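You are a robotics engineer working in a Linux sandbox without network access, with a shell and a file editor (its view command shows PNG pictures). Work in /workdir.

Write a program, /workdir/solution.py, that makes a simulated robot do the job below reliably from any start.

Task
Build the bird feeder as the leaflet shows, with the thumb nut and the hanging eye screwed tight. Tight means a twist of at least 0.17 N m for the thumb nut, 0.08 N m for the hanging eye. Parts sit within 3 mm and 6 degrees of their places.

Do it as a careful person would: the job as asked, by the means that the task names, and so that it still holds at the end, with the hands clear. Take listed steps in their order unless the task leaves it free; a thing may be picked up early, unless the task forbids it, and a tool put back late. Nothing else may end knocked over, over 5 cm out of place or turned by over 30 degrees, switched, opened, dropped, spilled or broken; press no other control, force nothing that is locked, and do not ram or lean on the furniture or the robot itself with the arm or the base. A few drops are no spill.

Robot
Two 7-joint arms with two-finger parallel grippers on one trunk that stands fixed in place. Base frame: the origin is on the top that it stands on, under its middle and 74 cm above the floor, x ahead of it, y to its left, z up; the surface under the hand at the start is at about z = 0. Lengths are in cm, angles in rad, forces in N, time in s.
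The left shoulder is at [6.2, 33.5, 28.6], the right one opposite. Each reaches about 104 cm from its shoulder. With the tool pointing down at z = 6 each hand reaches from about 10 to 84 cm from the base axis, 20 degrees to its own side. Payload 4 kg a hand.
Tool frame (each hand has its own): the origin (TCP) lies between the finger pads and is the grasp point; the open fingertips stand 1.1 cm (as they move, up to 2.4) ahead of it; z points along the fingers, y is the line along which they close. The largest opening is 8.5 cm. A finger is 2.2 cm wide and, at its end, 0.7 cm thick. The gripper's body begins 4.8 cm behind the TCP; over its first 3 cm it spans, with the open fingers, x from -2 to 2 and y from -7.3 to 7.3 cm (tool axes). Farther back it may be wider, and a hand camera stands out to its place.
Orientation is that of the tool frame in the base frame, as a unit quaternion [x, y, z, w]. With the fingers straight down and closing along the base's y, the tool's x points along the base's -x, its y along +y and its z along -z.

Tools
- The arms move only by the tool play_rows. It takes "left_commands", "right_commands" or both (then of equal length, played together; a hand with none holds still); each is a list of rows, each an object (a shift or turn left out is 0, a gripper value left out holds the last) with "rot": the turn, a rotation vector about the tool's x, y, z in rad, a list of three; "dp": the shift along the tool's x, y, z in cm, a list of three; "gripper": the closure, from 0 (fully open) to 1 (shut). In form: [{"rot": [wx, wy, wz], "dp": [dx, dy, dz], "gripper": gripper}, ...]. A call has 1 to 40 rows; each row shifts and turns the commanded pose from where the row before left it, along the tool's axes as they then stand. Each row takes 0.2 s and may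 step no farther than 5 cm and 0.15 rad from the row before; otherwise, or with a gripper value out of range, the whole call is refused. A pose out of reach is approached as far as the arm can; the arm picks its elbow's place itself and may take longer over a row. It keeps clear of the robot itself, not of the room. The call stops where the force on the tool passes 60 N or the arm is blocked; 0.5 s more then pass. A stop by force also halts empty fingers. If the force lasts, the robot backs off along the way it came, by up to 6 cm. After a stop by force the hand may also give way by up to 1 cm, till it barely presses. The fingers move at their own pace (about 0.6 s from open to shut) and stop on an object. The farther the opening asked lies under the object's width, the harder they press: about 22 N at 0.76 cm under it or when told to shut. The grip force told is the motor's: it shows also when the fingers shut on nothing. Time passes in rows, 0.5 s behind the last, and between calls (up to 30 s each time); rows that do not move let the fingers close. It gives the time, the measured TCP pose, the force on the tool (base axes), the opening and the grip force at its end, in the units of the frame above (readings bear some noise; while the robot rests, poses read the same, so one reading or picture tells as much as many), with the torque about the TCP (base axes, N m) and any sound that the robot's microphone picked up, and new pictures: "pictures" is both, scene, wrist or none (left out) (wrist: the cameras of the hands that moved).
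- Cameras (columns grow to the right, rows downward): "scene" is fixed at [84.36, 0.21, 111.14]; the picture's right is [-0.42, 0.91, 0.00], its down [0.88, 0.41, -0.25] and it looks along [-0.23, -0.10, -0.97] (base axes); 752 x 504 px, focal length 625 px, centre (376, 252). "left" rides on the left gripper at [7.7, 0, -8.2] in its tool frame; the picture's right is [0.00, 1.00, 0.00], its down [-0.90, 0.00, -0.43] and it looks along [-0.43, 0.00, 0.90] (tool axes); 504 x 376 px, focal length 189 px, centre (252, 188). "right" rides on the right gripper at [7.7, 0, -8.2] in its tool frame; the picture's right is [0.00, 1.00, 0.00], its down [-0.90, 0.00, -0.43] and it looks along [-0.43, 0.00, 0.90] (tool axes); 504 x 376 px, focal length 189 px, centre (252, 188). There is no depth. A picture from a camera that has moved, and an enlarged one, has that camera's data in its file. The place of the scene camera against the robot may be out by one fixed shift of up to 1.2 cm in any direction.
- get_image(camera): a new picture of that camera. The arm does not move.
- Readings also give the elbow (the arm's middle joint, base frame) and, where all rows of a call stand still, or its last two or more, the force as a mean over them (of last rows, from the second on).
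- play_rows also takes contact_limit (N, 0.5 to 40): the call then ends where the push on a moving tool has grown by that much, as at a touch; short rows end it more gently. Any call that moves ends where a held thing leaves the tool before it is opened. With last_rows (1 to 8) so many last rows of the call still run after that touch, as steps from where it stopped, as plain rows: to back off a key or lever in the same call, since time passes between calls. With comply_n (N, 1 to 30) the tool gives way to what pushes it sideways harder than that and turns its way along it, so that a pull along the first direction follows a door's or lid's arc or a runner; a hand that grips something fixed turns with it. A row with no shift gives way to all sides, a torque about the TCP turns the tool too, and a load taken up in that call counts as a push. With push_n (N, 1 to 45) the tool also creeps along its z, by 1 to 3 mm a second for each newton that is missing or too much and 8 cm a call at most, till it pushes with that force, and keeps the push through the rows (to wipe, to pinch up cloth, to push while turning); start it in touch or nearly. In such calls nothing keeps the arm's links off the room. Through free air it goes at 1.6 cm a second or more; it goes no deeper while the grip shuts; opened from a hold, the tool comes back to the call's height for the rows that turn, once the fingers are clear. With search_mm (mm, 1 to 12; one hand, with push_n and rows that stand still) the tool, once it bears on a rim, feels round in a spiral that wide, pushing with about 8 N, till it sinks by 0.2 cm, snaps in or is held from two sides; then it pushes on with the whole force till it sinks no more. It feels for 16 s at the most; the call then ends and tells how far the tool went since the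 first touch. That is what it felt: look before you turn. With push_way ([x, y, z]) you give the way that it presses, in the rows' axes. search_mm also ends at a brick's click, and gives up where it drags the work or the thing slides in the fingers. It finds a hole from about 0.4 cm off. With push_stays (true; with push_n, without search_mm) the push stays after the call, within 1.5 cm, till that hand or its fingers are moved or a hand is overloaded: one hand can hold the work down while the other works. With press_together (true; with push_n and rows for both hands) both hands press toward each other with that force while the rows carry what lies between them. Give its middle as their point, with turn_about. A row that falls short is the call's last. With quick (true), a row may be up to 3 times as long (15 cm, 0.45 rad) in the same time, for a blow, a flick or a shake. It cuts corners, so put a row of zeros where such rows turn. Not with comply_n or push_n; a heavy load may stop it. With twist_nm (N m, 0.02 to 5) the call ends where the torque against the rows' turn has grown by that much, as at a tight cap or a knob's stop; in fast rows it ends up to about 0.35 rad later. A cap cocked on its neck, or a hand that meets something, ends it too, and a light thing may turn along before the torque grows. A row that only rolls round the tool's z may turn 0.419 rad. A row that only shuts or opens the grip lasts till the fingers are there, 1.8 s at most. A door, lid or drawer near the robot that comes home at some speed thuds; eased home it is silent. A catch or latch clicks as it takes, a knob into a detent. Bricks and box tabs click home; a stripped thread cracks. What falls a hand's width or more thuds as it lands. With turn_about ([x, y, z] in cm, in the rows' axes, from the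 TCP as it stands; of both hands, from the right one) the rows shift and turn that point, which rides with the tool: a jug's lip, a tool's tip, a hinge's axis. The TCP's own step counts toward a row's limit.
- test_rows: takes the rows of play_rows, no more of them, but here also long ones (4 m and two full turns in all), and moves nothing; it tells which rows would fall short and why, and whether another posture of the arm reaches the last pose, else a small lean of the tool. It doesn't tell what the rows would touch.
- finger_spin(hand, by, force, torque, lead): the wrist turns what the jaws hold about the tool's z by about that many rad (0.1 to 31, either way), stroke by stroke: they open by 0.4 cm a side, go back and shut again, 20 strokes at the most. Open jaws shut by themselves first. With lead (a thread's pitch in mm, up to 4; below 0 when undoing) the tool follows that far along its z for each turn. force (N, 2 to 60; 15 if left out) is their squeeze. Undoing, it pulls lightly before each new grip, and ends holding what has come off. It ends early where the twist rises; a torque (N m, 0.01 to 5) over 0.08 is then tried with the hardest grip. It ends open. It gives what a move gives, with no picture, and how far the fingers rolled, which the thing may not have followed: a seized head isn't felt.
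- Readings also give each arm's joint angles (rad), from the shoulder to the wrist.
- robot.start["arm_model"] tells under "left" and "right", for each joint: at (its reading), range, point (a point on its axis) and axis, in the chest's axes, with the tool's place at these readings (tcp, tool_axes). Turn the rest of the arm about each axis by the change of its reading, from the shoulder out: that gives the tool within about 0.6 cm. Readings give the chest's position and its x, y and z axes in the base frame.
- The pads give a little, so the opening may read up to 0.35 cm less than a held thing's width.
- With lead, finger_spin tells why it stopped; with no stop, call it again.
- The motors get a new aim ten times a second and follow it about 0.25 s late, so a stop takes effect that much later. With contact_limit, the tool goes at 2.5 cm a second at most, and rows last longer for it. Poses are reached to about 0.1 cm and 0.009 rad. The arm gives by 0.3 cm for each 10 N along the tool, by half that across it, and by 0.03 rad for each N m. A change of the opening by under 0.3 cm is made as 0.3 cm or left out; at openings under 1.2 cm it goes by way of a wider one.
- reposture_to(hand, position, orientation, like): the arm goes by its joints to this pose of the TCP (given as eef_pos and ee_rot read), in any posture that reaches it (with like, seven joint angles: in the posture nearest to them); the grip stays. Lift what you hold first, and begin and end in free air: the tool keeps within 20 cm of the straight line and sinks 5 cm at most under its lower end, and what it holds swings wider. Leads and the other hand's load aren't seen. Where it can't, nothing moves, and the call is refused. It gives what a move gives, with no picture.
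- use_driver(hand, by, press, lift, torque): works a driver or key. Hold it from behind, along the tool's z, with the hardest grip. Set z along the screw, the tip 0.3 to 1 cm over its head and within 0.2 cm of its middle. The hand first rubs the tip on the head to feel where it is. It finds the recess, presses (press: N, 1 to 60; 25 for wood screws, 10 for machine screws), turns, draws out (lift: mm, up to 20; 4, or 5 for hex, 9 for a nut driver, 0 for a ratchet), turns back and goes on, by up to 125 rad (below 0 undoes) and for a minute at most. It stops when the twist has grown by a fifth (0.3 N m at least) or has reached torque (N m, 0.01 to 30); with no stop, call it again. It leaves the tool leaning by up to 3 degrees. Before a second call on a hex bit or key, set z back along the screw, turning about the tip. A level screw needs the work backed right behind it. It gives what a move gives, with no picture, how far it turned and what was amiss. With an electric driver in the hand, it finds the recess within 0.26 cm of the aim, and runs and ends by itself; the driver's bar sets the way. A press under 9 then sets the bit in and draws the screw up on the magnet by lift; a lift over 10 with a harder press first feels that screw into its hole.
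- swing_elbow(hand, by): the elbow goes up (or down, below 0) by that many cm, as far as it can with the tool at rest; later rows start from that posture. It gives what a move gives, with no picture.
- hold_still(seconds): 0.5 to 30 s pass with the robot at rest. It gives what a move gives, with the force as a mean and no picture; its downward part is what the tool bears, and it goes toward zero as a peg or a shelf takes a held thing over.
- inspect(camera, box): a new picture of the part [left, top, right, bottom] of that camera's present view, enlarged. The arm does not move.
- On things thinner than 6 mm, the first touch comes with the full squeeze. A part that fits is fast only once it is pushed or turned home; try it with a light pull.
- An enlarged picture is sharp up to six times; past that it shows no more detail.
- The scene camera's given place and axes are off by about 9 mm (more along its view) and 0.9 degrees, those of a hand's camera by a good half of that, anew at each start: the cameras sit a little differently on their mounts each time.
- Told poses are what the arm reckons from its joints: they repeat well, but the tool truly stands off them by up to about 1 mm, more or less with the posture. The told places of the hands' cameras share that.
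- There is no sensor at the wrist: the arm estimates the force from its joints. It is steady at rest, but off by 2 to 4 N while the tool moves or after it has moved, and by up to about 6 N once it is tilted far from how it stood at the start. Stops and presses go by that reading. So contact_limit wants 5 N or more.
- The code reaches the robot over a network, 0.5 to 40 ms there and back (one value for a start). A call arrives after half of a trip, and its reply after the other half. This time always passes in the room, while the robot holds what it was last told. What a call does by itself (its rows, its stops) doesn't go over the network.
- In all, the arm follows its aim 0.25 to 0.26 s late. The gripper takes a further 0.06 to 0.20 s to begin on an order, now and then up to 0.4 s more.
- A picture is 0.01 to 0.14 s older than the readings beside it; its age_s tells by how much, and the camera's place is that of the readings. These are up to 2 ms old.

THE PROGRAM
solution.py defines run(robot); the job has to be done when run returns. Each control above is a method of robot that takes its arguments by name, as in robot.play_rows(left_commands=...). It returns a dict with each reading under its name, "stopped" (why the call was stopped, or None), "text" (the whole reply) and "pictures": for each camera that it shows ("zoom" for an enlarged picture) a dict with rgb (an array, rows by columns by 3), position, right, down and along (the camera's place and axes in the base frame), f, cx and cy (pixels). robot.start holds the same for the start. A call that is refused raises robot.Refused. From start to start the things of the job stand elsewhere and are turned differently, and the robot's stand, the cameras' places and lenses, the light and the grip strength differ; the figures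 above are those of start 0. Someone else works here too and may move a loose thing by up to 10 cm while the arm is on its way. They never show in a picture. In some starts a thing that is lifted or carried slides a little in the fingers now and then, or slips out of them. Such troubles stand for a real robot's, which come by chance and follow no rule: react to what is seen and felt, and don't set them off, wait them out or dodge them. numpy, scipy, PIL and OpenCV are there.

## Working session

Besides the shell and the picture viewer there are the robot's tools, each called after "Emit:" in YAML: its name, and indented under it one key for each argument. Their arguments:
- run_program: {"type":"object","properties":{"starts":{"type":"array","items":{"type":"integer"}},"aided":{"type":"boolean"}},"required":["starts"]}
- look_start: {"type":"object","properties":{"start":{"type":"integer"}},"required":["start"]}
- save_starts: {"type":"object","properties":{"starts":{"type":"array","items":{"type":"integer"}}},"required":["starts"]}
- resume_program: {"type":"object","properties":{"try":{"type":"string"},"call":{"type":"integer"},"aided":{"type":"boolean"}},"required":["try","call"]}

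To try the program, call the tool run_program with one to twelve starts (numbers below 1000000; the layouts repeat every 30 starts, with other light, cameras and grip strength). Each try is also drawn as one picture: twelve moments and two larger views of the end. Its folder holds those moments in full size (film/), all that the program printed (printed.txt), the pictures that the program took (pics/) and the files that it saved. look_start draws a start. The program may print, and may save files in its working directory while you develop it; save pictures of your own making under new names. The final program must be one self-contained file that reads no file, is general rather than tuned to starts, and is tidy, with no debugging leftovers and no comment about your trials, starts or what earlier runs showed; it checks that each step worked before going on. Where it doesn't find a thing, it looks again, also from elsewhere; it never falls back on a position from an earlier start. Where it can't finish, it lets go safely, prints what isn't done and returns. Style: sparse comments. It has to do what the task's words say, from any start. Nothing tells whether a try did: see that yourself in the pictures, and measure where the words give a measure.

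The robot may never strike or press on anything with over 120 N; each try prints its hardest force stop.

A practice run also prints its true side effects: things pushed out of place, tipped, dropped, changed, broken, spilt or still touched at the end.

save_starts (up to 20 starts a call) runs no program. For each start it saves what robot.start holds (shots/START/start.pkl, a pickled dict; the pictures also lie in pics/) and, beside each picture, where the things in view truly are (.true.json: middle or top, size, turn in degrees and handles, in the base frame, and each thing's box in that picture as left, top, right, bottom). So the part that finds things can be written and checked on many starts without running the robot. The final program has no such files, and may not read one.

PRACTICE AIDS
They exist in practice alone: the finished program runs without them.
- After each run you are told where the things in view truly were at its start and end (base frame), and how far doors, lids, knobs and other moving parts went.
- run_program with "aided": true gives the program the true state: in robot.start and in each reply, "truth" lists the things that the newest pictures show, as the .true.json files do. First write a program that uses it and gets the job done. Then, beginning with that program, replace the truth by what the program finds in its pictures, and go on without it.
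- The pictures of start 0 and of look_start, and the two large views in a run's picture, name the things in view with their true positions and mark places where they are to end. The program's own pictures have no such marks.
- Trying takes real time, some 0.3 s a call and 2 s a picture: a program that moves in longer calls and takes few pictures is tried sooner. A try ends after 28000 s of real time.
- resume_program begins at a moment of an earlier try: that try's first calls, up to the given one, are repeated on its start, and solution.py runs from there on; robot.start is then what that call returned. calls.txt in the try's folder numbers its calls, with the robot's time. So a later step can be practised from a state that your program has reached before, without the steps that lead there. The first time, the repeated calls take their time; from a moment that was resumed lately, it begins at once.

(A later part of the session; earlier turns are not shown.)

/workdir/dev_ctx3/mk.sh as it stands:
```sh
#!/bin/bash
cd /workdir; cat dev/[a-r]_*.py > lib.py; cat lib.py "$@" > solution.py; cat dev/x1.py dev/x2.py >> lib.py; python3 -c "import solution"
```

```bash
cd /workdir/dev; cat k_work.py m_main.py x1.py x2.py t_all.py t_survey.py
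```

```text
# ---------------------------------------------------------------- keeping track

class Moved(Failed):
    """A thing is not where the plan had it."""


def use(arm):
    """Gives one arm the table to itself."""
    arm.other.park()
    arm.rig.active = arm


def hover(arm, point, turned):
    """Brings the hand's camera high over a point, or as near as the arm gets."""
    use(arm)
    out = (point - arm.chain.shoulder) * vec(1, 1, 0)
    for (least, most, height), more in itertools.product(((0, 70, HIGH - 8), (28, 55, HIGH)), (0, 0.8, -0.8, 1.6, -1.6, PI)):
        yaw = bearing(out) + turned + more
        place = vec(*arm.chain.shoulder[:2], height) + np.clip(norm(out), least, most) * unit(out) - 5 * heading(yaw)
        with contextlib.suppress(Blocked):
            arm.travel([Leg(Pose(place, tool_axes(yaw)), arm.gap, 2.5, arm.load)])
            return True
    return False


def survey(rig, kinds=tuple(COUNTS)):
    """Finds what is missing: by the scene camera, then with the arms out of its way, then with the hands."""
    views = []

    def complete(camera):
        views.append(camera.view())
        camera.review(views[-1], rig.loose())
        camera.search(views[-1], kinds)
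        return not set(kinds) & set(rig.missing())

    def lookouts():
        """Where things were last, then what no picture has shown, then all over the table."""
        for kind in set(kinds) & set(rig.missing()) & set(rig.lost):
            yield from ((rig.lost[kind].p, turned) for turned in (0, 2.2))
        for turned in (0, PI):
            points = table_points(rig, 12 if len(rig.ground) > 5 else 40, 4.0)
            points = points[np.min([thing.distance(points, 2) for thing in rig.things], 0) > 1]
            for _ in range(6):
                for view in views:
                    points = points[~(view.shows(points, 12) & view.unhidden(points, rig.things) & (view.f > 3 * view.frame.local(points)[:, 2]))]
                if len(points):
                    near = np.linalg.norm(points[:, None] - points, axis=2) < 14
                    pull = near.sum(1) / (10 + np.min([np.linalg.norm(points - thing.centre, axis=1) for thing in rig.things], 0))
                    yield points[pull.argmax()], turned
                    points = points[~near[pull.argmax()]]
            views.clear()

    if complete(rig.scene) or (any([arm.park() for arm in rig.arms.values()]) and complete(rig.scene)):
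        return
    for point, turned in lookouts():
        arms = sorted(rig.arms.values(), key=lambda arm: abs(norm((point - arm.chain.shoulder)[:2]) - 35) + 12 * (arm is not rig.active))
        if any(hover(arm, point, turned) for arm in arms) and complete(rig.active.camera):
            return
    raise Failed("not found: " + ", ".join(kind for kind in rig.missing() if kind in kinds))


def check_surroundings(visit):
    """Looks whether anything has been moved while the arm was on its way."""
    arm, rig = visit.arm, visit.arm.rig
    near = [thing for thing in rig.loose() if thing.distance(visit.tool.p[None], 30)[0] < 25 and thing is not visit.thing]
    for camera in (arm.camera, rig.scene) if near else ():
        camera.review(camera.view(), near)
        if any(thing not in rig.things for thing in near):
            raise Moved("something has been moved")


# ---------------------------------------------------------------- handling

@contextlib.contextmanager
def visiting(visit):
    """Goes to the top of a visit; after trouble below, comes straight back up."""
    arm = visit.arm
    use(arm)
    try:
        arm.travel(visit.legs)
    except Blocked:
        arm.rig.barred.append((arm, visit.tool))
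        raise
    try:
        yield arm
    except Failed:
        rise = visit.legs[0].pose.p[2] - arm.pose.p[2]
        if rise > 0.5:
            with contextlib.suppress(Failed):
                arm.go([arm.pose.shifted(rise * UP)], step=1.0)
        raise


def measure_hold(arm):
    """Looks how the thing sits in the fingers."""
    fit = arm.camera.fit_held()
    hold = arm.pose.inverse() @ fit.pose
    LOG('hold', round(fit.support, 2), np.round(hold.p - arm.hold.p, 2), np.round(rotvec_of(hold.R @ arm.hold.R.T) / DEG, 1), arm.gap)
    if fit.support < 0.4 or abs(arm.gap - arm.grip.width) > 0.45:
        arm.setbacks += 2
        raise Failed(f"the {arm.held.kind} does not sit right in the fingers")
    arm.hold, arm.held.pose = hold, fit.pose


def sight_loose(arm, thing, doubt):
    """Looks at a thing that is about to be taken and puts its pose right."""
    view = arm.camera.close_up(thing.kind, thing.pose, 0.4 + 2 * doubt)
    fit = arm.camera.fit_standing(thing, doubt, [view])
    LOG('loose', thing.kind, round(fit.support, 2), np.round(fit.pose.p - thing.pose.p, 2))
    if fit.support < 0.42:
        arm.rig.forget(thing)
        raise Moved(f"the {thing.kind} is not where it was")
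    pose = standing(thing, fit.pose)
    if thing.kind == "ring" and thing.level:
        yaw, clear = port_yaw(view, Thing("ring", fit.pose))
        LOG('port', round(yaw / DEG, 1), round(clear, 2))
        pose = pose @ Pose(R=rot_z(yaw if clear > 0.3 else 0))
    thing.pose, thing.doubt = pose, 0.0


def take(visit):
    thing, tool = visit.thing, visit.place.inverse() @ visit.tool
    with visiting(visit) as arm:
        arm.set_gap(visit.legs[0].gap)
        check_surroundings(visit)
        sight_loose(arm, thing, 0.25 + thing.doubt)
        down = replace(visit.legs[1], pose=thing.pose @ tool, room=0.2)
        above = down.pose.shifted(visit.legs[0].pose.p - visit.tool.p)
        if thing.pose.apart(visit.place, 6) > 1.5 or not arm.way_clear(above, [down]):
            raise Moved(f"the {thing.kind} stands otherwise than planned")
        arm.go([above, down.pose.shifted(UP * 5)])
        arm.go([down.pose], contact_limit=10)
        sight_loose(arm, thing, 0.12)
        if down.pose.apart(thing.pose @ tool, 3) > 0.5:
            raise Moved(f"the {thing.kind} has shifted")
        arm.set_gap(0)
        if abs(arm.gap - visit.grip.width) > 0.45:
            LOG('gap', arm.gap)
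            arm.set_gap(down.gap)
            thing.doubt = 0.3
            raise Failed(f"the fingers did not shut on the {thing.kind} as planned")
        hold = arm.pose.inverse() @ thing.pose
        arm.held, arm.grip, arm.setbacks = thing, visit.grip, 0
        arm.hold = hold.shifted(vec(0, tool.inverse().p[1] - hold.p[1], 0))
        fit = arm.camera.fit_standing(thing, 0.1)
        if fit.support > 0.5:
            arm.hold = arm.pose.inverse() @ fit.pose
        LOG('closed', arm.gap, round(fit.support, 2), np.round(arm.hold.p - hold.p, 2))
        arm.go([above], step=1.5)
        measure_hold(arm)


def let_go(arm, gap):
    arm.held.pose = arm.pose @ arm.hold
    arm.held = None
    arm.set_gap(arm.gap + 0.3)
    arm.set_gap(gap)


def lay(visit):
    """Sets the held thing down on the table; feels its way from higher up if it is unsure of the hold."""
    thing, sure = visit.thing, False
    with visiting(visit) as arm:
        check_surroundings(visit)
        with contextlib.suppress(Failed):
            measure_hold(arm)
            sure = True
        tool = visit.place @ arm.hold.inverse()
        arm.go([tool.shifted((0.8 if sure else 4) * UP)], step=2)
        arm.go([tool.shifted(-0.05 * UP)], step=0.2, strict=False, contact_limit=7)
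        let_go(arm, visit.legs[1].gap)
        thing.pose, thing.doubt = visit.place, 0.2
        arm.go([tool.shifted(RISE * UP)], step=1.5)
        arm.camera.review(arm.camera.view(), [thing])


def lower(arm, place, step=0.2, limit=7):
    """Lowers the held thing towards a place till it bears; tells how much of the way is left."""
    arm.go([place.shifted(-0.15 * UP) @ arm.hold.inverse()], step=step, strict=False, contact_limit=limit)
    LOG('lower', np.round((arm.pose @ arm.hold).p - place.p, 2), np.round(arm.reading('force'), 1))
    return (arm.pose @ arm.hold).p[2] - place.p[2]


def enter(arm, place):
    """Sinks the held thing into a place; where it bears on the rim, tries again a little to either side."""
    across = unit(arm.pose.R[:, 0] * vec(1, 1, 0))
    for k, side in [(0, 0), (1, 0), (-1, 0), (2, 0), (-2, 0), (0, 1), (0, -1), (3, 0), (-3, 0)]:
        aim = place.shifted(0.1 * (k * across + side * np.cross(UP, across)))
        if k or side:
            arm.go([arm.aim.shifted(0.4 * UP)])
            arm.go_exactly(aim.shifted((left + 0.3) * UP) @ arm.hold.inverse())
        lower(arm, aim)
        measure_hold(arm)
        left = (arm.pose @ arm.hold).p[2] - place.p[2]
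        if left < 0.25:
            return
    raise Failed(f"the {arm.held.kind} does not go in")


def line_up(visit):
    """Brings the held thing just over its socket or the rod's tip; gives its place as this arm sees it."""
    arm, base, seat = visit.arm, visit.arm.rig.base, visit.seat
    mouth = seat.pose.p + seat.depth * UP if seat.kind == "perch" else ROD_TOP * UP
    relative = base.pose.inverse() @ visit.place
    around = base.pose @ (mouth + np.array([[1, 1, 0.5], [-1, -1, -1.5], [1, -1, 0], [-1, 1, 0]]))

    def sight_base():
        fit = fit_shape(views, "base", base.pose, [0.2, 0.2, 0.08, 0.002, 0.002, 0.012], others=arm.camera.beside(base),
                        centre=base.pose @ mouth)
        LOG('base', round(fit.support, 2), np.round(fit.pose @ mouth - base.pose @ mouth, 3), round(wrap(fit.pose.yaw - base.pose.yaw) / DEG, 1))
        if fit.support < 0.4:
            arm.rig.forget(base)
            raise Moved("the base is not where it was")
        return Pose(fit.pose @ mouth - rot_z(fit.pose.yaw) @ mouth, rot_z(fit.pose.yaw))

    def over(height):
        return (seen @ relative).shifted((mouth[2] - relative.p[2] + height) * UP) @ arm.hold.inverse()

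    if seat.kind == "roof":
        arm.go([arm.aim @ Pose((-8, 0, 0))], rest=2)
    views = [arm.camera.view(base.pose @ DISH), arm.camera.view(around)]
    seen = sight_base()
    if seat.kind == "roof":
        arm.go([over(RISE)])
    arm.go([over(2.5)], rest=2)
    measure_hold(arm)
    if seat.kind != "roof":
        views.append(arm.camera.view(around))
        seen = sight_base()
    arm.rig.move(base, standing(base, seen))
    arm.go_exactly(over(0.4))
    return seen @ relative


def run_down(arm, place, gap, strokes):
    """Screws the held thing down by half turns; tells whether it came to a firm stop."""
    top, width = arm.aim.shifted(-0.1 * UP), arm.gap
    depth = max(0.0, (top @ arm.hold).p[2] - place.p[2])

    def at(stroke, angle):
        return top.turned(-angle * UP, place.p).shifted(-min(0.05 * stroke, depth) * UP)

    for stroke in range(strokes):
        if stroke:
            arm.set_gap(gap)
            arm.go([at(stroke, PI / 2), at(stroke, 0)] if angle > PI / 2 else [at(stroke, 0)], swing=0.4, rest=1)
            arm.set_gap(0)
        angle = 0.0
        while angle < PI - 0.05:
            ahead = [at(stroke + a / PI, a) for a in (PI / 2, PI) if a > angle + 0.05]
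            free = arm.go(ahead, swing=0.27, strict=False, twist_nm=0.3)
            angle = PI if free else wrap(top.yaw - arm.pose.yaw - PI / 2) + PI / 2
            LOG('stroke', stroke, free, round(angle, 2), np.round(arm.pose.p - top.p, 2), arm.gap, forces(arm))
            if not free and arm.held.kind == "nut":
                return True
            for _ in range(0 if free else 5):
                if arm.gap < width + 0.07:
                    angle += 0.06
                    arm.go([at(stroke + angle / PI, angle)], rest=2, strict=False)
                    LOG('on', arm.gap, forces(arm))
            if arm.gap > width + 0.07 and arm.held.kind == "eye":
                arm.go([at(stroke + angle / PI, angle - 0.1)], strict=False)
                return True
    return False


def screw(arm, place):
    """Screws the nut or the eye tight; the flat eye prises the fingers apart when it is."""
    thing = arm.held
    if thing.kind == "nut":
        enter(arm, Pose(vec(*place.p[:2], ROD_TOP - 1.5), place.R))
        lower(arm, place)
        run_down(arm, place, 3.5, 12)
        arm.held = None
        for _ in range(4):
            stopped = arm.rig.call("finger_spin", hand=arm.name, by=12.6, lead=1.0, torque=0.3)["stopped"] or ""
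            if "torque asked" in stopped or "too hard" in stopped:
                return
    else:
        enter(arm, Pose(vec(*place.p[:2], ROD_TOP - 0.37), place.R))
        tight = run_down(arm, place, 3.6, 16)
        let_go(arm, 3.6)
        if tight:
            return
    thing.pose = place
    raise Failed(f"the {thing.kind} does not come tight")


def seat_part(visit):
    thing, seat = visit.thing, visit.seat
    with visiting(visit) as arm:
        arm.setbacks += 1
        place = line_up(visit)
        if seat.kind in SCREWED:
            screw(arm, place)
            place = Pose(place.p, (arm.pose @ arm.hold).R)
            arm.set_gap(4.0)
        else:
            if seat.kind in ("cone", "roof"):
                enter(arm, Pose(vec(*place.p[:2], ROD_TOP - 1.5), place.R))
            if seat.kind != "perch" and lower(arm, place.shifted((seat.depth + 0.8) * UP), 0.5, 10) > 0.3:
                raise Failed(f"the {thing.kind} catches on the way down")
            enter(arm, place)
            let_go(arm, visit.legs[1].gap)
        arm.go([arm.pose @ Pose((0, 0, -6))], step=2)
        thing.pose = place
        fit = arm.camera.fit_standing(thing, 0.15, sink=0.3, lean=0.03)
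        LOG('after', round(fit.support, 2), np.round(fit.pose.p - place.p, 2), round(fit.pose.tilt / DEG, 1), 't', arm.rig.state['time'])
        if fit.support < 0.3 or norm(fit.pose.p - place.p) > 0.35 or fit.pose.tilt > 5 * DEG:
            thing.pose = fit.pose
            raise Failed(f"the {thing.kind} does not sit in its place")
        thing.fitted = True


# ---------------------------------------------------------------- the job

def get_ready(rig):
    """Clears the view, sets the cameras right by the base, and finds everything."""
    for arm in rig.arms.values():
        arm.go([Pose(vec(*arm.pose.p[:2], max(HIGH, arm.pose.p[2])), arm.pose.R)], strict=False)
    for arm in rig.arms.values():
        arm.park()
    survey(rig, ("base", "leaflet"))
    for arm in sorted(rig.arms.values(), key=lambda arm: abs(norm((rig.base.centre - arm.chain.shoulder)[:2]) - 45)):
        for thing in rig.of_kind("base") + rig.of_kind("holder") + rig.of_kind("roof"):
            if not arm.camera.calibrated:
                with contextlib.suppress(Failed):
                    use(arm)
                    arm.camera.calibrate(thing)
        if arm.camera.calibrated and not rig.scene.calibrated:
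            arm.park()
            rig.scene.calibrate(rig.base)
            rig.forget(rig.of_kind("leaflet")[0])
            rig.scene.search(rig.scene.view())
            if "leaflet" in rig.missing():
                survey(rig, ("leaflet",))
    if not rig.workers():
        raise Failed("neither hand gets a good look at the base")


def set_aside(arm):
    """Stands the held thing on any free spot near by."""
    thing = arm.held
    for spot, _ in sorted(free_spots(arm.rig, thing), key=lambda s: norm(s[0] - arm.pose.p) / 8 - s[1])[:40:4]:
        visit = best_visit(visits_to_lay(arm, thing, arm.hold, arm.grip.width, places_at(thing, arm.grip, spot)), 2)
        if visit:
            return lay(visit)
    raise Failed(f"there is no room to set the {thing.kind} down")


def advance(rig, seats):
    """Does the next thing towards filling one of the seats."""
    arm = next((arm for arm in rig.arms.values() if arm.held), None)
    if arm is None or "base" in rig.missing():
        survey(rig)
    planner = Planner(rig, seats)
    if arm is None:
        visit = planner.choose([thing for thing in rig.loose() if thing.kind == planner.kind])
        LOG('TAKE', visit.thing.kind, visit.arm.name, visit.thing.centre.round(), rig.state['time'])
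        return take(visit)
    visit = arm.grip.final and arm.setbacks < 2 and visit_to_seat(arm, arm.held, arm.hold, arm.grip.width, seats)
    if visit:
        seat_part(visit)
        return seats.remove(visit.seat)
    visit = planner.relay(arm, arm.held, arm.hold, arm.grip)
    LOG('LAY', visit and visit.place.p.round())
    return lay(visit) if visit else set_aside(arm)


def persist(work, done, setbacks):
    """Repeats some work till it is done, through so many setbacks."""
    for _ in range(4 * setbacks):
        if done():
            return
        try:
            work()
        except Failed as trouble:
            print(f"Setback: {trouble}.")
            setbacks -= 1
            if not setbacks:
                raise
    raise Failed("the work makes no headway")


def clear_away(rig):
    """Sets down what is held and takes the hands away."""
    for arm in sorted(rig.arms.values(), key=lambda arm: arm is not rig.active):
        with contextlib.suppress(Failed):
            persist(lambda: set_aside(arm), lambda: arm.held is None, 3)
        with contextlib.suppress(Failed):
            arm.park()


def run(robot):
    rig, steps = Rig(robot), [list(seats) for seats in STEPS]
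    try:
        persist(lambda: get_ready(rig), lambda: rig.scene.calibrated, 3)
        for seats in steps:
            persist(lambda: advance(rig, seats), lambda: not seats, 8 + 2 * len(seats))
        print("The feeder is built.")
    except (Failed, robot.Refused) as trouble:
        print(f"Stopped: {trouble}. Not done:", ", ".join(seat.kind for seats in steps for seat in seats))
    clear_away(rig)
import pickle, time, json
NAMES={'feeder base':'base','perch':'perch','seed cone':'cone','port ring':'ring','seed tube':'tube','feeder roof':'roof','thumb nut':'nut','hanging eye':'eye','leaflet':'leaflet','perch holder':'holder'}
def from_truth(T):
    out=[]
    for t in T:
        k=NAMES[t['name']]; R=rot_z(t['yaw']*DEG)
        if t['tilt']: R=R@rot_x(t['tilt']*DEG)
        out.append(Thing(k,Pose(np.array(t['centre'])-R@vec(0,0,t['size'][2]/2),R)))
        if not t['tilt']: out[-1].pose.p[2]=t['foot_top_z'][0]
    return out
def overlay(view,things,others=(),gamma=.7,col=(0,0,255)):
    im=(255*(view.rgb[:,:,::-1]/255.)**gamma).astype(np.uint8).copy()
    for t in things:
        P,W,O=seen_edges(view,t,[o for o in others if o is not t],500)
        for u,o in zip(view.project(t.pose@P),O):
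            x,y=np.rint(u).astype(int); im[y,x]=col if o else (255,0,255)
    return im
def fingers(gap):
    p,r=hand_solids(gap); return p+r[:7]
def load_view(fn,which='zoom',err=None):
    d=pickle.load(open(fn,'rb')); return View(d[which],err,table_colour(View(d['full'])),(Pose(*d['pose']),fingers(d['gap'])))
def truth_of(s):
    import sys; sys.path.insert(0,'/workdir/dev'); import ext
    return from_truth(ext.things(s%30))
def show(p): return f"{np.round(p.p,3)} yaw {p.yaw/DEG:.2f} tilt {np.round(p.R[:2,2]/DEG,2)}"
import base64, os
import inspect as _insp
np.set_printoptions(legacy='1.25',suppress=True)
def forces(a): return f"F{np.round(a.reading('force'),1)} M{np.round(a.reading('moment'),2)}"
LOGFILE=[None]; VIEWS=[0]; CALLS=[0]
def LOG(*a): print('  ',*a,f'#{VIEWS[0]}',file=LOGFILE[0],flush=True)
def record_views(cls):
    old=cls.view
    def view(s,*a,**k):
        v=old(s,*a,**k); rig=s.rig; VIEWS[0]+=1; st=_insp.stack(0); arm=getattr(s,'arm',None)
        pickle.dump(dict(jpg=cv2.imencode('.jpg',v.rgb,[1,97,cv2.IMWRITE_JPEG_SAMPLING_FACTOR,cv2.IMWRITE_JPEG_SAMPLING_FACTOR_444])[1],told=(v.told.p,v.told.R),f=v.f,mid=v.middle,err=(s.error.p,s.error.R),white=s.white,tool=arm and (arm.pose.p,arm.pose.R),gap=arm and arm.gap,balls=v.balls,
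          things=[(t.kind,t.pose.p,t.pose.R,t.doubt,t.fitted) for t in rig.things],held=rig.things.index(arm.held) if arm and arm.held else None,by=[f.function for f in st[1:5]],time=rig.state['time'],arm=s.name,truth=rig.state.get('truth')),open(f'v_{VIEWS[0]:03d}.pkl','wb'))
        return v
    cls.view=view
def recorded(fn):
    d=pickle.load(open(fn,'rb')); p,R=d['told']
    v=View(dict(rgb=cv2.imdecode(d['jpg'],1),position=p,right=R[:,0],down=R[:,1],along=R[:,2],f=d['f'],cx=d['mid'][0]+.5,cy=d['mid'][1]+.5),Pose(*d['err']),d['white'],d['tool'] and (Pose(*d['tool']),fingers(d['gap'])),d.get('balls',()))
    v.things=[Thing(k,Pose(p,R),do,f) for k,p,R,do,f in d['things']]; v.held=None if d['held'] is None else v.things[d['held']]; v.by=d['by']; v.tool=d['tool'] and Pose(*d['tool']); v.time=d['time']; v.gap=d['gap']; v.name=d['arm']; v.truth=d.get('truth')
    return v
def save_state(rig,name,extra=None):
    cam=lambda c:dict(err=(c.error.p,c.error.R),cal=c.calibrated,white=c.white)
    d=dict(things=[(t.kind,t.pose.p,t.pose.R,t.doubt,t.fitted) for t in rig.things],
      arms={n:dict(cam(a.camera),held=rig.things.index(a.held) if a.held else None,hold=(a.hold.p,a.hold.R) if a.held else None,aim=(a.aim.p,a.aim.R),grip=(a.grip.tool.p,a.grip.tool.R,a.grip.width,a.grip.cost,a.grip.final) if a.held else None) for n,a in rig.arms.items()},
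      scene=cam(rig.scene),start=rig.first,ground=rig.ground,active=rig.active and rig.active.name,extra=extra,lost={k:(p.p,p.R) for k,p in rig.lost.items()},state={k:v for k,v in rig.state.items() if k!='pictures'})
    pickle.dump(d,open(f'state_{name}.pkl','wb'))
def load_state(rig,d):
    rig.things=[Thing(k,Pose(p,R),do,f) for k,p,R,do,f in d['things']]
    def cam(c,e): c.error=Pose(*e['err']); c.calibrated=e['cal']; c.white=e['white']; c.wide.frame=c.wide.told@c.error
    cam(rig.scene,d['scene'])
    for n,a in rig.arms.items():
        e=d['arms'][n]; cam(a.camera,e); a.aim=Pose(*e['aim'])
        if e['held'] is not None: a.held=rig.things[e['held']]; a.hold=Pose(*e['hold']); g=e['grip']; a.grip=Grip(Pose(*g[:2]),*g[2:])
    rig.ground=d['ground']; rig.active=rig.arms.get(d['active']); rig.lost={k:Pose(*p) for k,p in d['lost'].items()}
class Wrap:
    def __init__(s,robot,start): s.r=robot; s.start=start
    def __getattr__(s,k):
        f=getattr(s.r,k)
        if k=='Refused': return f
        def g(**a):
            CALLS[0]+=1; r=f(**a)
            if k=='reposture_to': LOG('reposture',r['time'])
            if r.get('stopped') and 'changed by as much as was asked' not in r['stopped']: LOG('stopped:',r['stopped'][:200])
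            for line in r['text'].splitlines():
                if 'sound' in line.lower() or 'heard' in line.lower(): LOG(line[:150])
            return r
        return g
def dev_run(robot,state=None,stop=None):
    global Rig, advance, print, STEPS
    import builtins, traceback
    LOGFILE[0]=open('log.txt','w'); record_views(HandCamera); record_views(SceneCamera)
    def print(*a,file=None,**k):
        builtins.print(*a,file=LOGFILE[0],flush=True)
        if file is None: builtins.print(*a,f'#{VIEWS[0]}')
    d=state and pickle.load(open(state,'rb')); RealRig,real_advance=Rig,advance
    if d: STEPS=[[STEPS[d['extra'][0]][k] for k in d['extra'][1]]]+STEPS[d['extra'][0]+1:]; skipped=d['extra'][0]
    def Rig(w):
        rig=RealRig(w); rig.first=dict(w.start)
        if d: rig.state.update(robot.start); rig.state.update(robot.hold_still(seconds=.5)); load_state(rig,d)
        return rig
    def advance(rig,seats):
        n=[k for k,s in enumerate(ALL_STEPS) if seats[0] in s][0]
        save_state(rig,f'{CALLS[0]:03d}',(n,[ALL_STEPS[n].index(s) for s in seats])); LOG('-- call',CALLS[0],'t',rig.state['time'])
        if stop is not None: stop(rig,n)
        real_advance(rig,seats)
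    try: main_run(Wrap(robot,d['start'] if d else robot.start))
    except SystemExit: pass
    except Exception: print(traceback.format_exc()[-1500:])
ALL_STEPS=list(STEPS); main_run=run
def run(robot): dev_run(robot)
def run(robot):
    def stop(rig,n):
        try: survey(rig)
        except Failed as e: print(e)
        save_state(rig,'end'); raise SystemExit
    dev_run(robot,stop=stop)
```

```bash
cd /workdir; bash dev/mk.sh dev/x1.py dev/x2.py dev/t_all.py; cp -r dev dev_ctx4
```

```text
(no output)
```

Emit:
run_program:
  starts: [3,0,2,4]

```text
start 3: the program ran to its end; ended at 877 s after 638 calls; force stops 0; side effects: none; picture: runs/026_start3/film.png
truly, at the start (base frame, cm): feeder base middle [47.3, -4.4, 11.3], turned -56.0 degrees; perch middle [67.9, -10.3, 2.3], turned -130.0 degrees; perch middle [73.2, -40.8, 2.3], turned -137.0 degrees; perch middle [66.6, -29.7, 2.3], turned 136.0 degrees; perch middle [56.3, -25.9, 2.3], turned -73.0 degrees; seed cone middle [59.3, 8.1, 1.4], turned 108.0 degrees; port ring middle [44.9, 22.6, 1.6], turned 94.0 degrees; seed tube middle [22.1, -11.4, 2.8], turned -65.0 degrees; port ring middle [41.3, -23.6, 1.6], turned 92.0 degrees; seed tube middle [23.2, -0.3, 2.8], turned -78.0 degrees; feeder roof middle [84.4, -28.3, 2.3], turned 34.0 degrees; thumb nut middle [44.4, 11.1, 0.8], turned -175.0 degrees; hanging eye middle [57.4, -13.6, 0.8], turned 165.0 degrees; leaflet middle [57.2, -50.0, 13.3], turned 134.0 degrees; perch holder middle [65.2, -20.2, 1.1], turned 136.0 degrees
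truly, at the end (base frame, cm): feeder base middle [47.5, -4.4, 11.3], turned -65.0 degrees; perch middle [49.7, 1.4, 3.1], turned 160.0 degrees; perch middle [41.6, -2.2, 3.1], turned -110.0 degrees; perch middle [45.3, -10.2, 3.1], turned 160.0 degrees; perch middle [53.3, -6.6, 3.1], turned -110.0 degrees; port ring middle [47.5, -4.3, 9.7], turned 25.0 degrees; seed tube middle [47.5, -4.3, 6.0], turned 21.0 degrees; port ring middle [47.4, -4.3, 2.4], turned 115.0 degrees; feeder roof middle [47.5, -4.4, 17.7], turned 29.0 degrees; thumb nut middle [47.5, -4.4, 20.7], turned 160.0 degrees; hanging eye middle [47.5, -4.4, 23.8], turned 41.0 degrees
Setback: the cone is not where it was. #99
Setback: no free way to the place. #240
The feeder is built. #246

start 0: the program ran to its end; ended at 240 s after 336 calls; force stops 0; side effects: none; picture: runs/026_start0/film.png
truly, at the start (base frame, cm): feeder base middle [47.5, -17.2, 11.3], turned -43.0 degrees; perch middle [85.2, -30.1, 2.3], turned -78.0 degrees; perch middle [68.1, 5.2, 2.3], turned -7.0 degrees; perch middle [67.9, -30.4, 2.3], turned 50.0 degrees; perch middle [73.5, -0.9, 2.3], turned 155.0 degrees; seed cone middle [35.8, 0.7, 1.4], turned 155.0 degrees; port ring middle [66.7, -5.0, 1.6], turned -46.0 degrees; seed tube middle [33.3, 25.3, 2.8], turned 78.0 degrees; seed tube middle [54.8, 14.9, 2.8], turned 122.0 degrees; feeder roof middle [80.5, -39.8, 2.3], turned -142.0 degrees; thumb nut middle [47.5, 9.7, 0.8], turned -28.0 degrees; hanging eye middle [57.3, -36.9, 0.8], turned -123.0 degrees; leaflet middle [38.5, -49.9, 13.3], turned 129.0 degrees; perch holder middle [64.3, -20.5, 1.1], turned 135.0 degrees
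truly, at the end (base frame, cm): feeder base middle [47.5, -17.2, 11.3], turned -43.0 degrees; perch middle [80.9, -24.0, 2.3], turned -60.0 degrees; perch middle [47.2, -11.0, 3.1], turned 2.0 degrees; perch middle [67.9, -30.4, 2.3], turned 50.0 degrees; perch middle [73.5, -0.9, 2.3], turned 155.0 degrees; seed cone middle [35.8, 0.7, 1.4], turned 155.0 degrees; port ring middle [66.7, -5.0, 1.6], turned -46.0 degrees; seed tube middle [33.3, 25.3, 2.8], turned 78.0 degrees; port ring middle [14.7, 11.9, 1.6], turned -95.0 degrees; seed tube middle [54.8, 14.9, 2.8], turned 122.0 degrees; feeder roof middle [80.5, -39.8, 2.3], turned -142.0 degrees; thumb nut middle [47.5, 9.7, 0.8], turned -28.0 degrees; hanging eye middle [57.3, -36.9, 0.8], turned -123.0 degrees; leaflet middle [38.5, -49.9, 13.3], turned 129.0 degrees
Setback: no free way to the place. #63
Setback: no free way to the place. #63
Setback: no free way to the place. #63
Setback: no free way to the place. #63
Setback: no free way to the place. #63
Setback: no free way to the place. #63
Setback: no free way to the place. #63
Setback: no free way to the place. #63
Setback: no free way to the place. #63
Setback: no free way to the place. #63
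Setback: no free way to the place. #63
Setback: no free way to the place. #63
Setback: no free way to the place. #63
Setback: no free way to the place. #63
Setback: no free way to the place. #63
Setback: no free way to the place. #63
Stopped: no free way to the place. Not done: perch, perch, perch, cone, ring, tube, ring, tube, roof, nut, eye #63

start 2: the program ran to its end; ended at 636 s after 720 calls; force stops 0; side effects: feeder roof is still touched; picture: runs/026_start2/film.png
truly, at the start (base frame, cm): feeder base middle [52.8, 0.0, 11.3], turned -67.0 degrees; perch middle [41.6, -16.1, 2.3], turned 158.0 degrees; perch middle [52.5, -23.4, 2.3], turned 119.0 degrees; perch middle [45.5, -22.7, 2.3], turned -43.0 degrees; perch middle [80.4, -31.7, 2.3], turned 26.0 degrees; seed cone middle [27.1, -1.0, 1.4], turned 58.0 degrees; port ring middle [45.3, 13.9, 1.6], turned -49.0 degrees; seed tube middle [37.7, 21.0, 2.8], turned -168.0 degrees; port ring middle [23.2, 20.2, 1.6], turned 113.0 degrees; seed tube middle [28.3, 8.3, 2.8], turned 144.0 degrees; feeder roof middle [90.0, -24.9, 2.3], turned -143.0 degrees; thumb nut middle [48.0, 20.3, 0.8], turned 46.0 degrees; hanging eye middle [71.2, -4.2, 0.8], turned 45.0 degrees; leaflet middle [39.4, -47.3, 13.3], turned 116.0 degrees; perch holder middle [64.3, -20.5, 1.1], turned 135.0 degrees
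truly, at the end (base frame, cm): feeder base middle [52.8, 0.0, 11.3], turned -67.0 degrees; perch middle [50.5, -5.7, 3.1], turned -22.0 degrees; perch middle [58.6, -2.4, 3.1], turned 67.0 degrees; perch middle [55.2, 5.7, 3.1], turned -22.0 degrees; perch middle [47.1, 2.4, 3.1], turned 68.0 degrees; seed cone middle [52.9, 0.0, 2.9], turned -28.0 degrees; port ring middle [52.7, 0.0, 2.4], turned -66.0 degrees; seed tube middle [52.7, -0.1, 6.1], turned 151.0 degrees; port ring middle [52.8, 0.0, 9.7], turned -63.0 degrees; seed tube middle [52.9, 0.0, 13.4], turned 152.0 degrees; feeder roof middle [45.2, -28.2, 41.6], turned -167.0 degrees; thumb nut middle [48.0, 20.3, 0.8], turned 46.0 degrees; hanging eye middle [71.2, -4.2, 0.8], turned 45.0 degrees; leaflet middle [39.4, -47.3, 13.3], turned 116.0 degrees
Setback: the ring stands otherwise than planned. #112
Setback: the ring stands otherwise than planned. #116
Setback: no free way to the place. #136
Setback: no free way to the place. #136
Setback: no free way to the place. #171
Setback: no free way to the place. #178
Setback: no free way to the place. #178
Setback: no free way to the place. #178
Setback: no free way to the place. #178
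Setback: no free way to the place. #178
Setback: no free way to the place. #178
Setback: no free way to the place. #178
Setback: no free way to the place. #178
Setback: no free way to the place. #178
Stopped: no free way to the place. Not done: roof, nut, eye #178
Setback: no free way to the place. #178
Setback: no free way to the place. #178
Setback: no free way to the place. #178

start 4: the program ran to its end; ended at 221 s after 164 calls; force stops 0; side effects: none; picture: runs/026_start4/film.png
truly, at the start (base frame, cm): feeder base middle [47.0, 20.4, 11.3], turned 0.0 degrees; perch middle [60.5, 8.8, 2.3], turned 15.0 degrees; perch middle [70.8, -5.2, 2.3], turned -152.0 degrees; perch middle [69.2, 0.4, 2.3], turned -132.0 degrees; perch middle [69.9, 10.9, 2.3], turned -33.0 degrees; seed cone middle [49.6, 33.9, 1.4], turned 41.0 degrees; port ring middle [64.3, 30.2, 1.6], turned 156.0 degrees; seed tube middle [25.8, 46.0, 2.8], turned 110.0 degrees; port ring middle [64.9, 43.8, 1.6], turned -40.0 degrees; seed tube middle [26.3, 32.6, 2.8], turned 143.0 degrees; feeder roof middle [55.1, -17.9, 2.3], turned 13.0 degrees; thumb nut middle [65.0, 21.7, 0.8], turned 154.0 degrees; hanging eye middle [69.5, -13.5, 0.8], turned 90.0 degrees
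truly, at the end (base frame, cm): feeder base middle [47.0, 20.4, 11.3], turned 0.0 degrees; perch middle [60.5, 8.8, 2.3], turned 15.0 degrees; perch middle [42.6, 16.0, 3.1], turned -45.0 degrees; perch middle [51.4, 16.1, 3.1], turned 45.0 degrees; perch middle [69.9, 10.9, 2.3], turned -33.0 degrees; seed cone middle [49.6, 33.9, 1.4], turned 41.0 degrees; port ring middle [64.3, 30.2, 1.6], turned 156.0 degrees; seed tube middle [25.8, 46.0, 2.8], turned 110.0 degrees; port ring middle [64.9, 43.8, 1.6], turned -40.0 degrees; seed tube middle [26.3, 32.6, 2.8], turned 143.0 degrees; feeder roof middle [55.1, -17.9, 2.3], turned 13.0 degrees; thumb nut middle [65.0, 21.7, 0.8], turned 154.0 degrees; hanging eye middle [69.5, -13.5, 0.8], turned 90.0 degrees
Setback: no way to take the perch is free. #73
Setback: no way to take the perch is free. #74
Setback: no way to take the perch is free. #75
Setback: no way to take the perch is free. #76
Setback: no way to take the perch is free. #77
Setback: no way to take the perch is free. #78
Setback: no way to take the perch is free. #79
Setback: no way to take the perch is free. #80
Setback: no way to take the perch is free. #81
Setback: no way to take the perch is free. #82
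Setback: no way to take the perch is free. #83
Setback: no way to take the perch is free. #84
Setback: no way to take the perch is free. #85
Setback: no way to take the perch is free. #86
Setback: no way to take the perch is free. #87
Setback: no way to take the perch is free. #88
Stopped: no way to take the perch is free. Not done: perch, perch, cone, ring, tube, ring, tube, roof, nut, eye #88
```

```bash
cd /workdir/runs; grep -v -e confirm -e spots 026_start3/log.txt | cut -c1-170 | awk 'NR<400' | grep -v -e '^ *hold' -e '^ *base' -e '^ *lower' -e '^ *closed' -e '^ *loose' | head -150
```

```text
   leaflet 0.88 #2
   reposture 31.4 #2
   cal right base 5 0.42 [-0.46 -0.36 -0.44] [47.214 -4.37  -0.   ] yaw 34.14 tilt [0. 0.] 48.2 #13
   scene 0.91 [ 1.63  0.03 -0.47] #17
   leaflet 0.88 #18
   cal left base 5 0.36 [0.06 0.   0.34] [47.36  -4.304 -0.   ] yaw 34.03 tilt [0. 0.] 90.2 #42
   -- call 66 t 90.2 #42
   TAKE perch left [ 68. -10.   4.] 90.2 #43
   -- call 80 t 106.2 #49
   after 0.94 [ 0.05  0.11 -0.04] 0.6 t 120.8 #55
   -- call 95 t 120.8 #55
   TAKE perch right [ 56. -26.   4.] 120.8 #56
   reposture 144.1 #56
   -- call 113 t 155.8 #62
   after 0.93 [ 0.09 -0.01 -0.03] 0.2 t 168.1 #68
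   -- call 127 t 168.1 #68
   TAKE perch right [ 73. -41.   4.] 168.1 #69
   -- call 141 t 183.3 #75
   after 0.94 [-0.05  0.03 -0.07] 0.4 t 202.3 #81
   -- call 157 t 202.3 #81
   TAKE perch right [ 67. -30.   4.] 202.3 #82
   -- call 172 t 226.1 #88
   after 0.9 [-0.04 -0.08 -0.  ] 0.2 t 240.4 #94
   -- call 188 t 240.4 #94
   TAKE cone right [59.  8.  1.] 240.4 #95
Setback: the cone is not where it was.
   -- call 199 t 253.7 #99
   TAKE cone right [60.  1.  1.] 261.6 #102
   -- call 218 t 286.9 #108
   after 0.95 [ 0.02  0.01 -0.08] 0.5 t 311.0 #115
   -- call 236 t 311.0 #115
   TAKE ring right [ 41. -24.   2.] 311.0 #116
   port 2.2 1.0 #119
   port -0.4 1.0 #120
   -- call 250 t 326.5 #122
   after 0.73 [-0.04 -0.03 -0.1 ] 0.4 t 355.5 #129
   -- call 273 t 355.5 #129
   TAKE tube right [ 22. -11.   3.] 355.5 #130
   -- call 287 t 368.8 #136
   after 0.81 [ 0.03  0.1  -0.04] 0.4 t 390.6 #142
   -- call 303 t 390.6 #142
   TAKE ring right [45. 23.  2.] 390.6 #144
   port 4.0 1.0 #147
   port -0.5 1.0 #148
   -- call 318 t 403.4 #150
   after 0.72 [ 0.05  0.13 -0.11] 0.6 t 423.3 #156
   -- call 334 t 423.3 #156
   TAKE tube right [23. -0.  3.] 423.3 #158
   -- call 349 t 435.7 #164
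   after 0.83 [ 0.02  0.03 -0.05] 0.5 t 455.5 #170
   -- call 365 t 455.5 #170
   TAKE roof right [ 84. -28.   3.] 455.5 #172
   -- call 380 t 470.9 #178
   after 0.83 [ 0.09 -0.01 -0.1 ] 0.2 t 491.8 #184
   -- call 399 t 491.8 #184
   TAKE nut right [44. 11.  1.] 491.8 #186
   -- call 415 t 504.1 #193
   stroke 0 True 3.14 [ 0.24 -0.03 -0.01] 2.31 F[-1.5 -1.1  3. ] M[0.08 0.16 0.02] #202
   stroke 1 True 3.14 [ 0.48 -0.08 -0.08] 2.31 F[ 5.7 -1.1  2. ] M[ 0.34  0.45 -0.16] #202
   stroke 2 True 3.14 [ 0.51 -0.09 -0.12] 2.31 F[ 4.4 -0.1  1. ] M[0.16 0.36 0.16] #202
   stroke 3 True 3.14 [ 0.44 -0.09 -0.1 ] 2.31 F[ 3.6 -2.8  2.3] M[-0.06  0.59  0.21] #202
   stroke 4 True 3.14 [ 0.44 -0.08 -0.1 ] 2.31 F[ 2.1 -1.9  1.8] M[-0.08  0.47  0.25] #202
   stroke 5 True 3.14 [ 0.45 -0.1  -0.07] 2.31 F[ 2.1 -3.9  2.5] M[ 0.3   0.28 -0.11] #202
   stroke 6 True 3.14 [ 0.48 -0.08 -0.1 ] 2.31 F[ 1.8 -2.6  0.8] M[0.46 0.31 0.08] #202
   stopped: stopped in row 4 (right hand): the torque grew by the amount asked; the commanded pose is now the measured one #202
   stroke 7 False 0.86 [ 0.1   0.15 -0.08] 2.31 F[2.  0.1 1.9] M[0.   0.16 0.21] #202
   stopped: the twist at the wrist rose to the torque asked for #202
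   after 0.5 [-0.02 -0.09 -0.13] 2.1 t 675.2 #203
   -- call 482 t 675.2 #203
   TAKE eye right [ 57. -15.   1.] 675.2 #205
   -- call 498 t 690.0 #212
   LAY [30.  2.  1.] #212
   -- call 510 t 702.9 #217
   TAKE eye right [30.  3.  1.] 702.9 #219
   -- call 526 t 717.6 #226
   LAY [36.  9.  0.] #226
   -- call 538 t 734.3 #231
   TAKE eye right [36.  9.  1.] 734.3 #233
   -- call 554 t 751.0 #240
Setback: no free way to the place.
   -- call 564 t 754.7 #240
   reposture 772.9 #240
   stroke 0 True 3.14 [0.07 0.03 0.18] 0.56 F[ 2.5 -0.1  5.3] M[-0.11  0.28  0.16] #245
   stroke 1 True 3.14 [ 0.05 -0.    0.1 ] 0.56 F[-0.8 -0.2  3.5] M[-0.04  0.18  0.02] #245
   stroke 2 True 3.14 [0.14 0.09 0.03] 0.56 F[5.7 0.4 2.9] M[0.3  0.18 0.04] #245
   stroke 3 True 3.14 [ 0.11  0.1  -0.06] 0.56 F[ 5.5 -1.5  2.1] M[0.2 0.4 0.2] #245
   stroke 4 True 3.14 [ 0.14  0.1  -0.05] 0.56 F[5.  0.4 1.4] M[0.23 0.23 0.11] #245
   stopped: stopped in row 9 (right hand): the torque grew by the amount asked; the commanded pose is now the measured one #245
   stroke 5 False 1.77 [-0.01  0.12 -0.12] 0.56 F[ 1.3 -1.8  0.4] M[0.37 0.28 0.  ] #245
   on 0.56 F[-0.5  0.1  1.3] M[0.42 0.2  0.01] #245
   on 0.56 F[0.1 0.6 1.9] M[0.23 0.25 0.11] #245
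   on 0.56 F[1.3 1.1 2.9] M[0.19 0.53 0.1 ] #245
   on 0.56 F[0.4 2.7 1.9] M[-0.25  0.32  0.22] #245
   on 0.56 F[1.  1.4 2.4] M[0.15 0.19 0.1 ] #245
   stroke 5 True 3.14 [ 0.14  0.1  -0.13] 0.56 F[ 3.5 -0.5  1.5] M[ 0.58  0.26 -0.12] #245
   stroke 6 True 3.14 [ 0.08  0.03 -0.08] 0.56 F[4.2 0.2 1.3] M[0.08 0.26 0.09] #245
   stopped: stopped in row 7 (right hand): the torque grew by the amount asked; the commanded pose is now the measured one #245
   stroke 7 False 1.62 [ 0.01  0.06 -0.03] 0.56 F[ 0.1 -1.3  1.8] M[ 0.31 -0.02  0.15] #245
   on 0.56 F[ 0.5 -1.7  1. ] M[0.5  0.16 0.09] #245
   on 0.56 F[ 0.5 -1.9  1.9] M[0.47 0.18 0.06] #245
   on 0.56 F[ 0.9 -2.4  1.5] M[ 0.57  0.15 -0.01] #245
   on 0.56 F[ 1.7 -0.3  1.5] M[0.18 0.28 0.11] #245
   on 0.56 F[3.  0.5 1.2] M[0.1  0.52 0.01] #245
   stroke 7 True 3.14 [ 0.11  0.06 -0.06] 0.56 F[ 3.1 -1.7  2.6] M[0.23 0.01 0.3 ] #245
   stopped: stopped in row 2 (right hand): the torque grew by the amount asked; the commanded pose is now the measured one #245
   stroke 8 False 0.06 [-0.25  0.11 -0.05] 0.56 F[-3.2 -1.4  2.3] M[0.32 0.23 0.16] #245
   on 0.56 F[-0.4  1.5  2.7] M[0.23 0.63 0.05] #245
   on 0.59 F[-1.6  2.   0.9] M[0.06 0.34 0.3 ] #245
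   on 0.66 F[0.5 1.8 2.8] M[0.28 0.17 0.33] #245
   after 0.94 [ 0.23 -0.   -0.19] 0.3 t 872.1 #246
The feeder is built.
```

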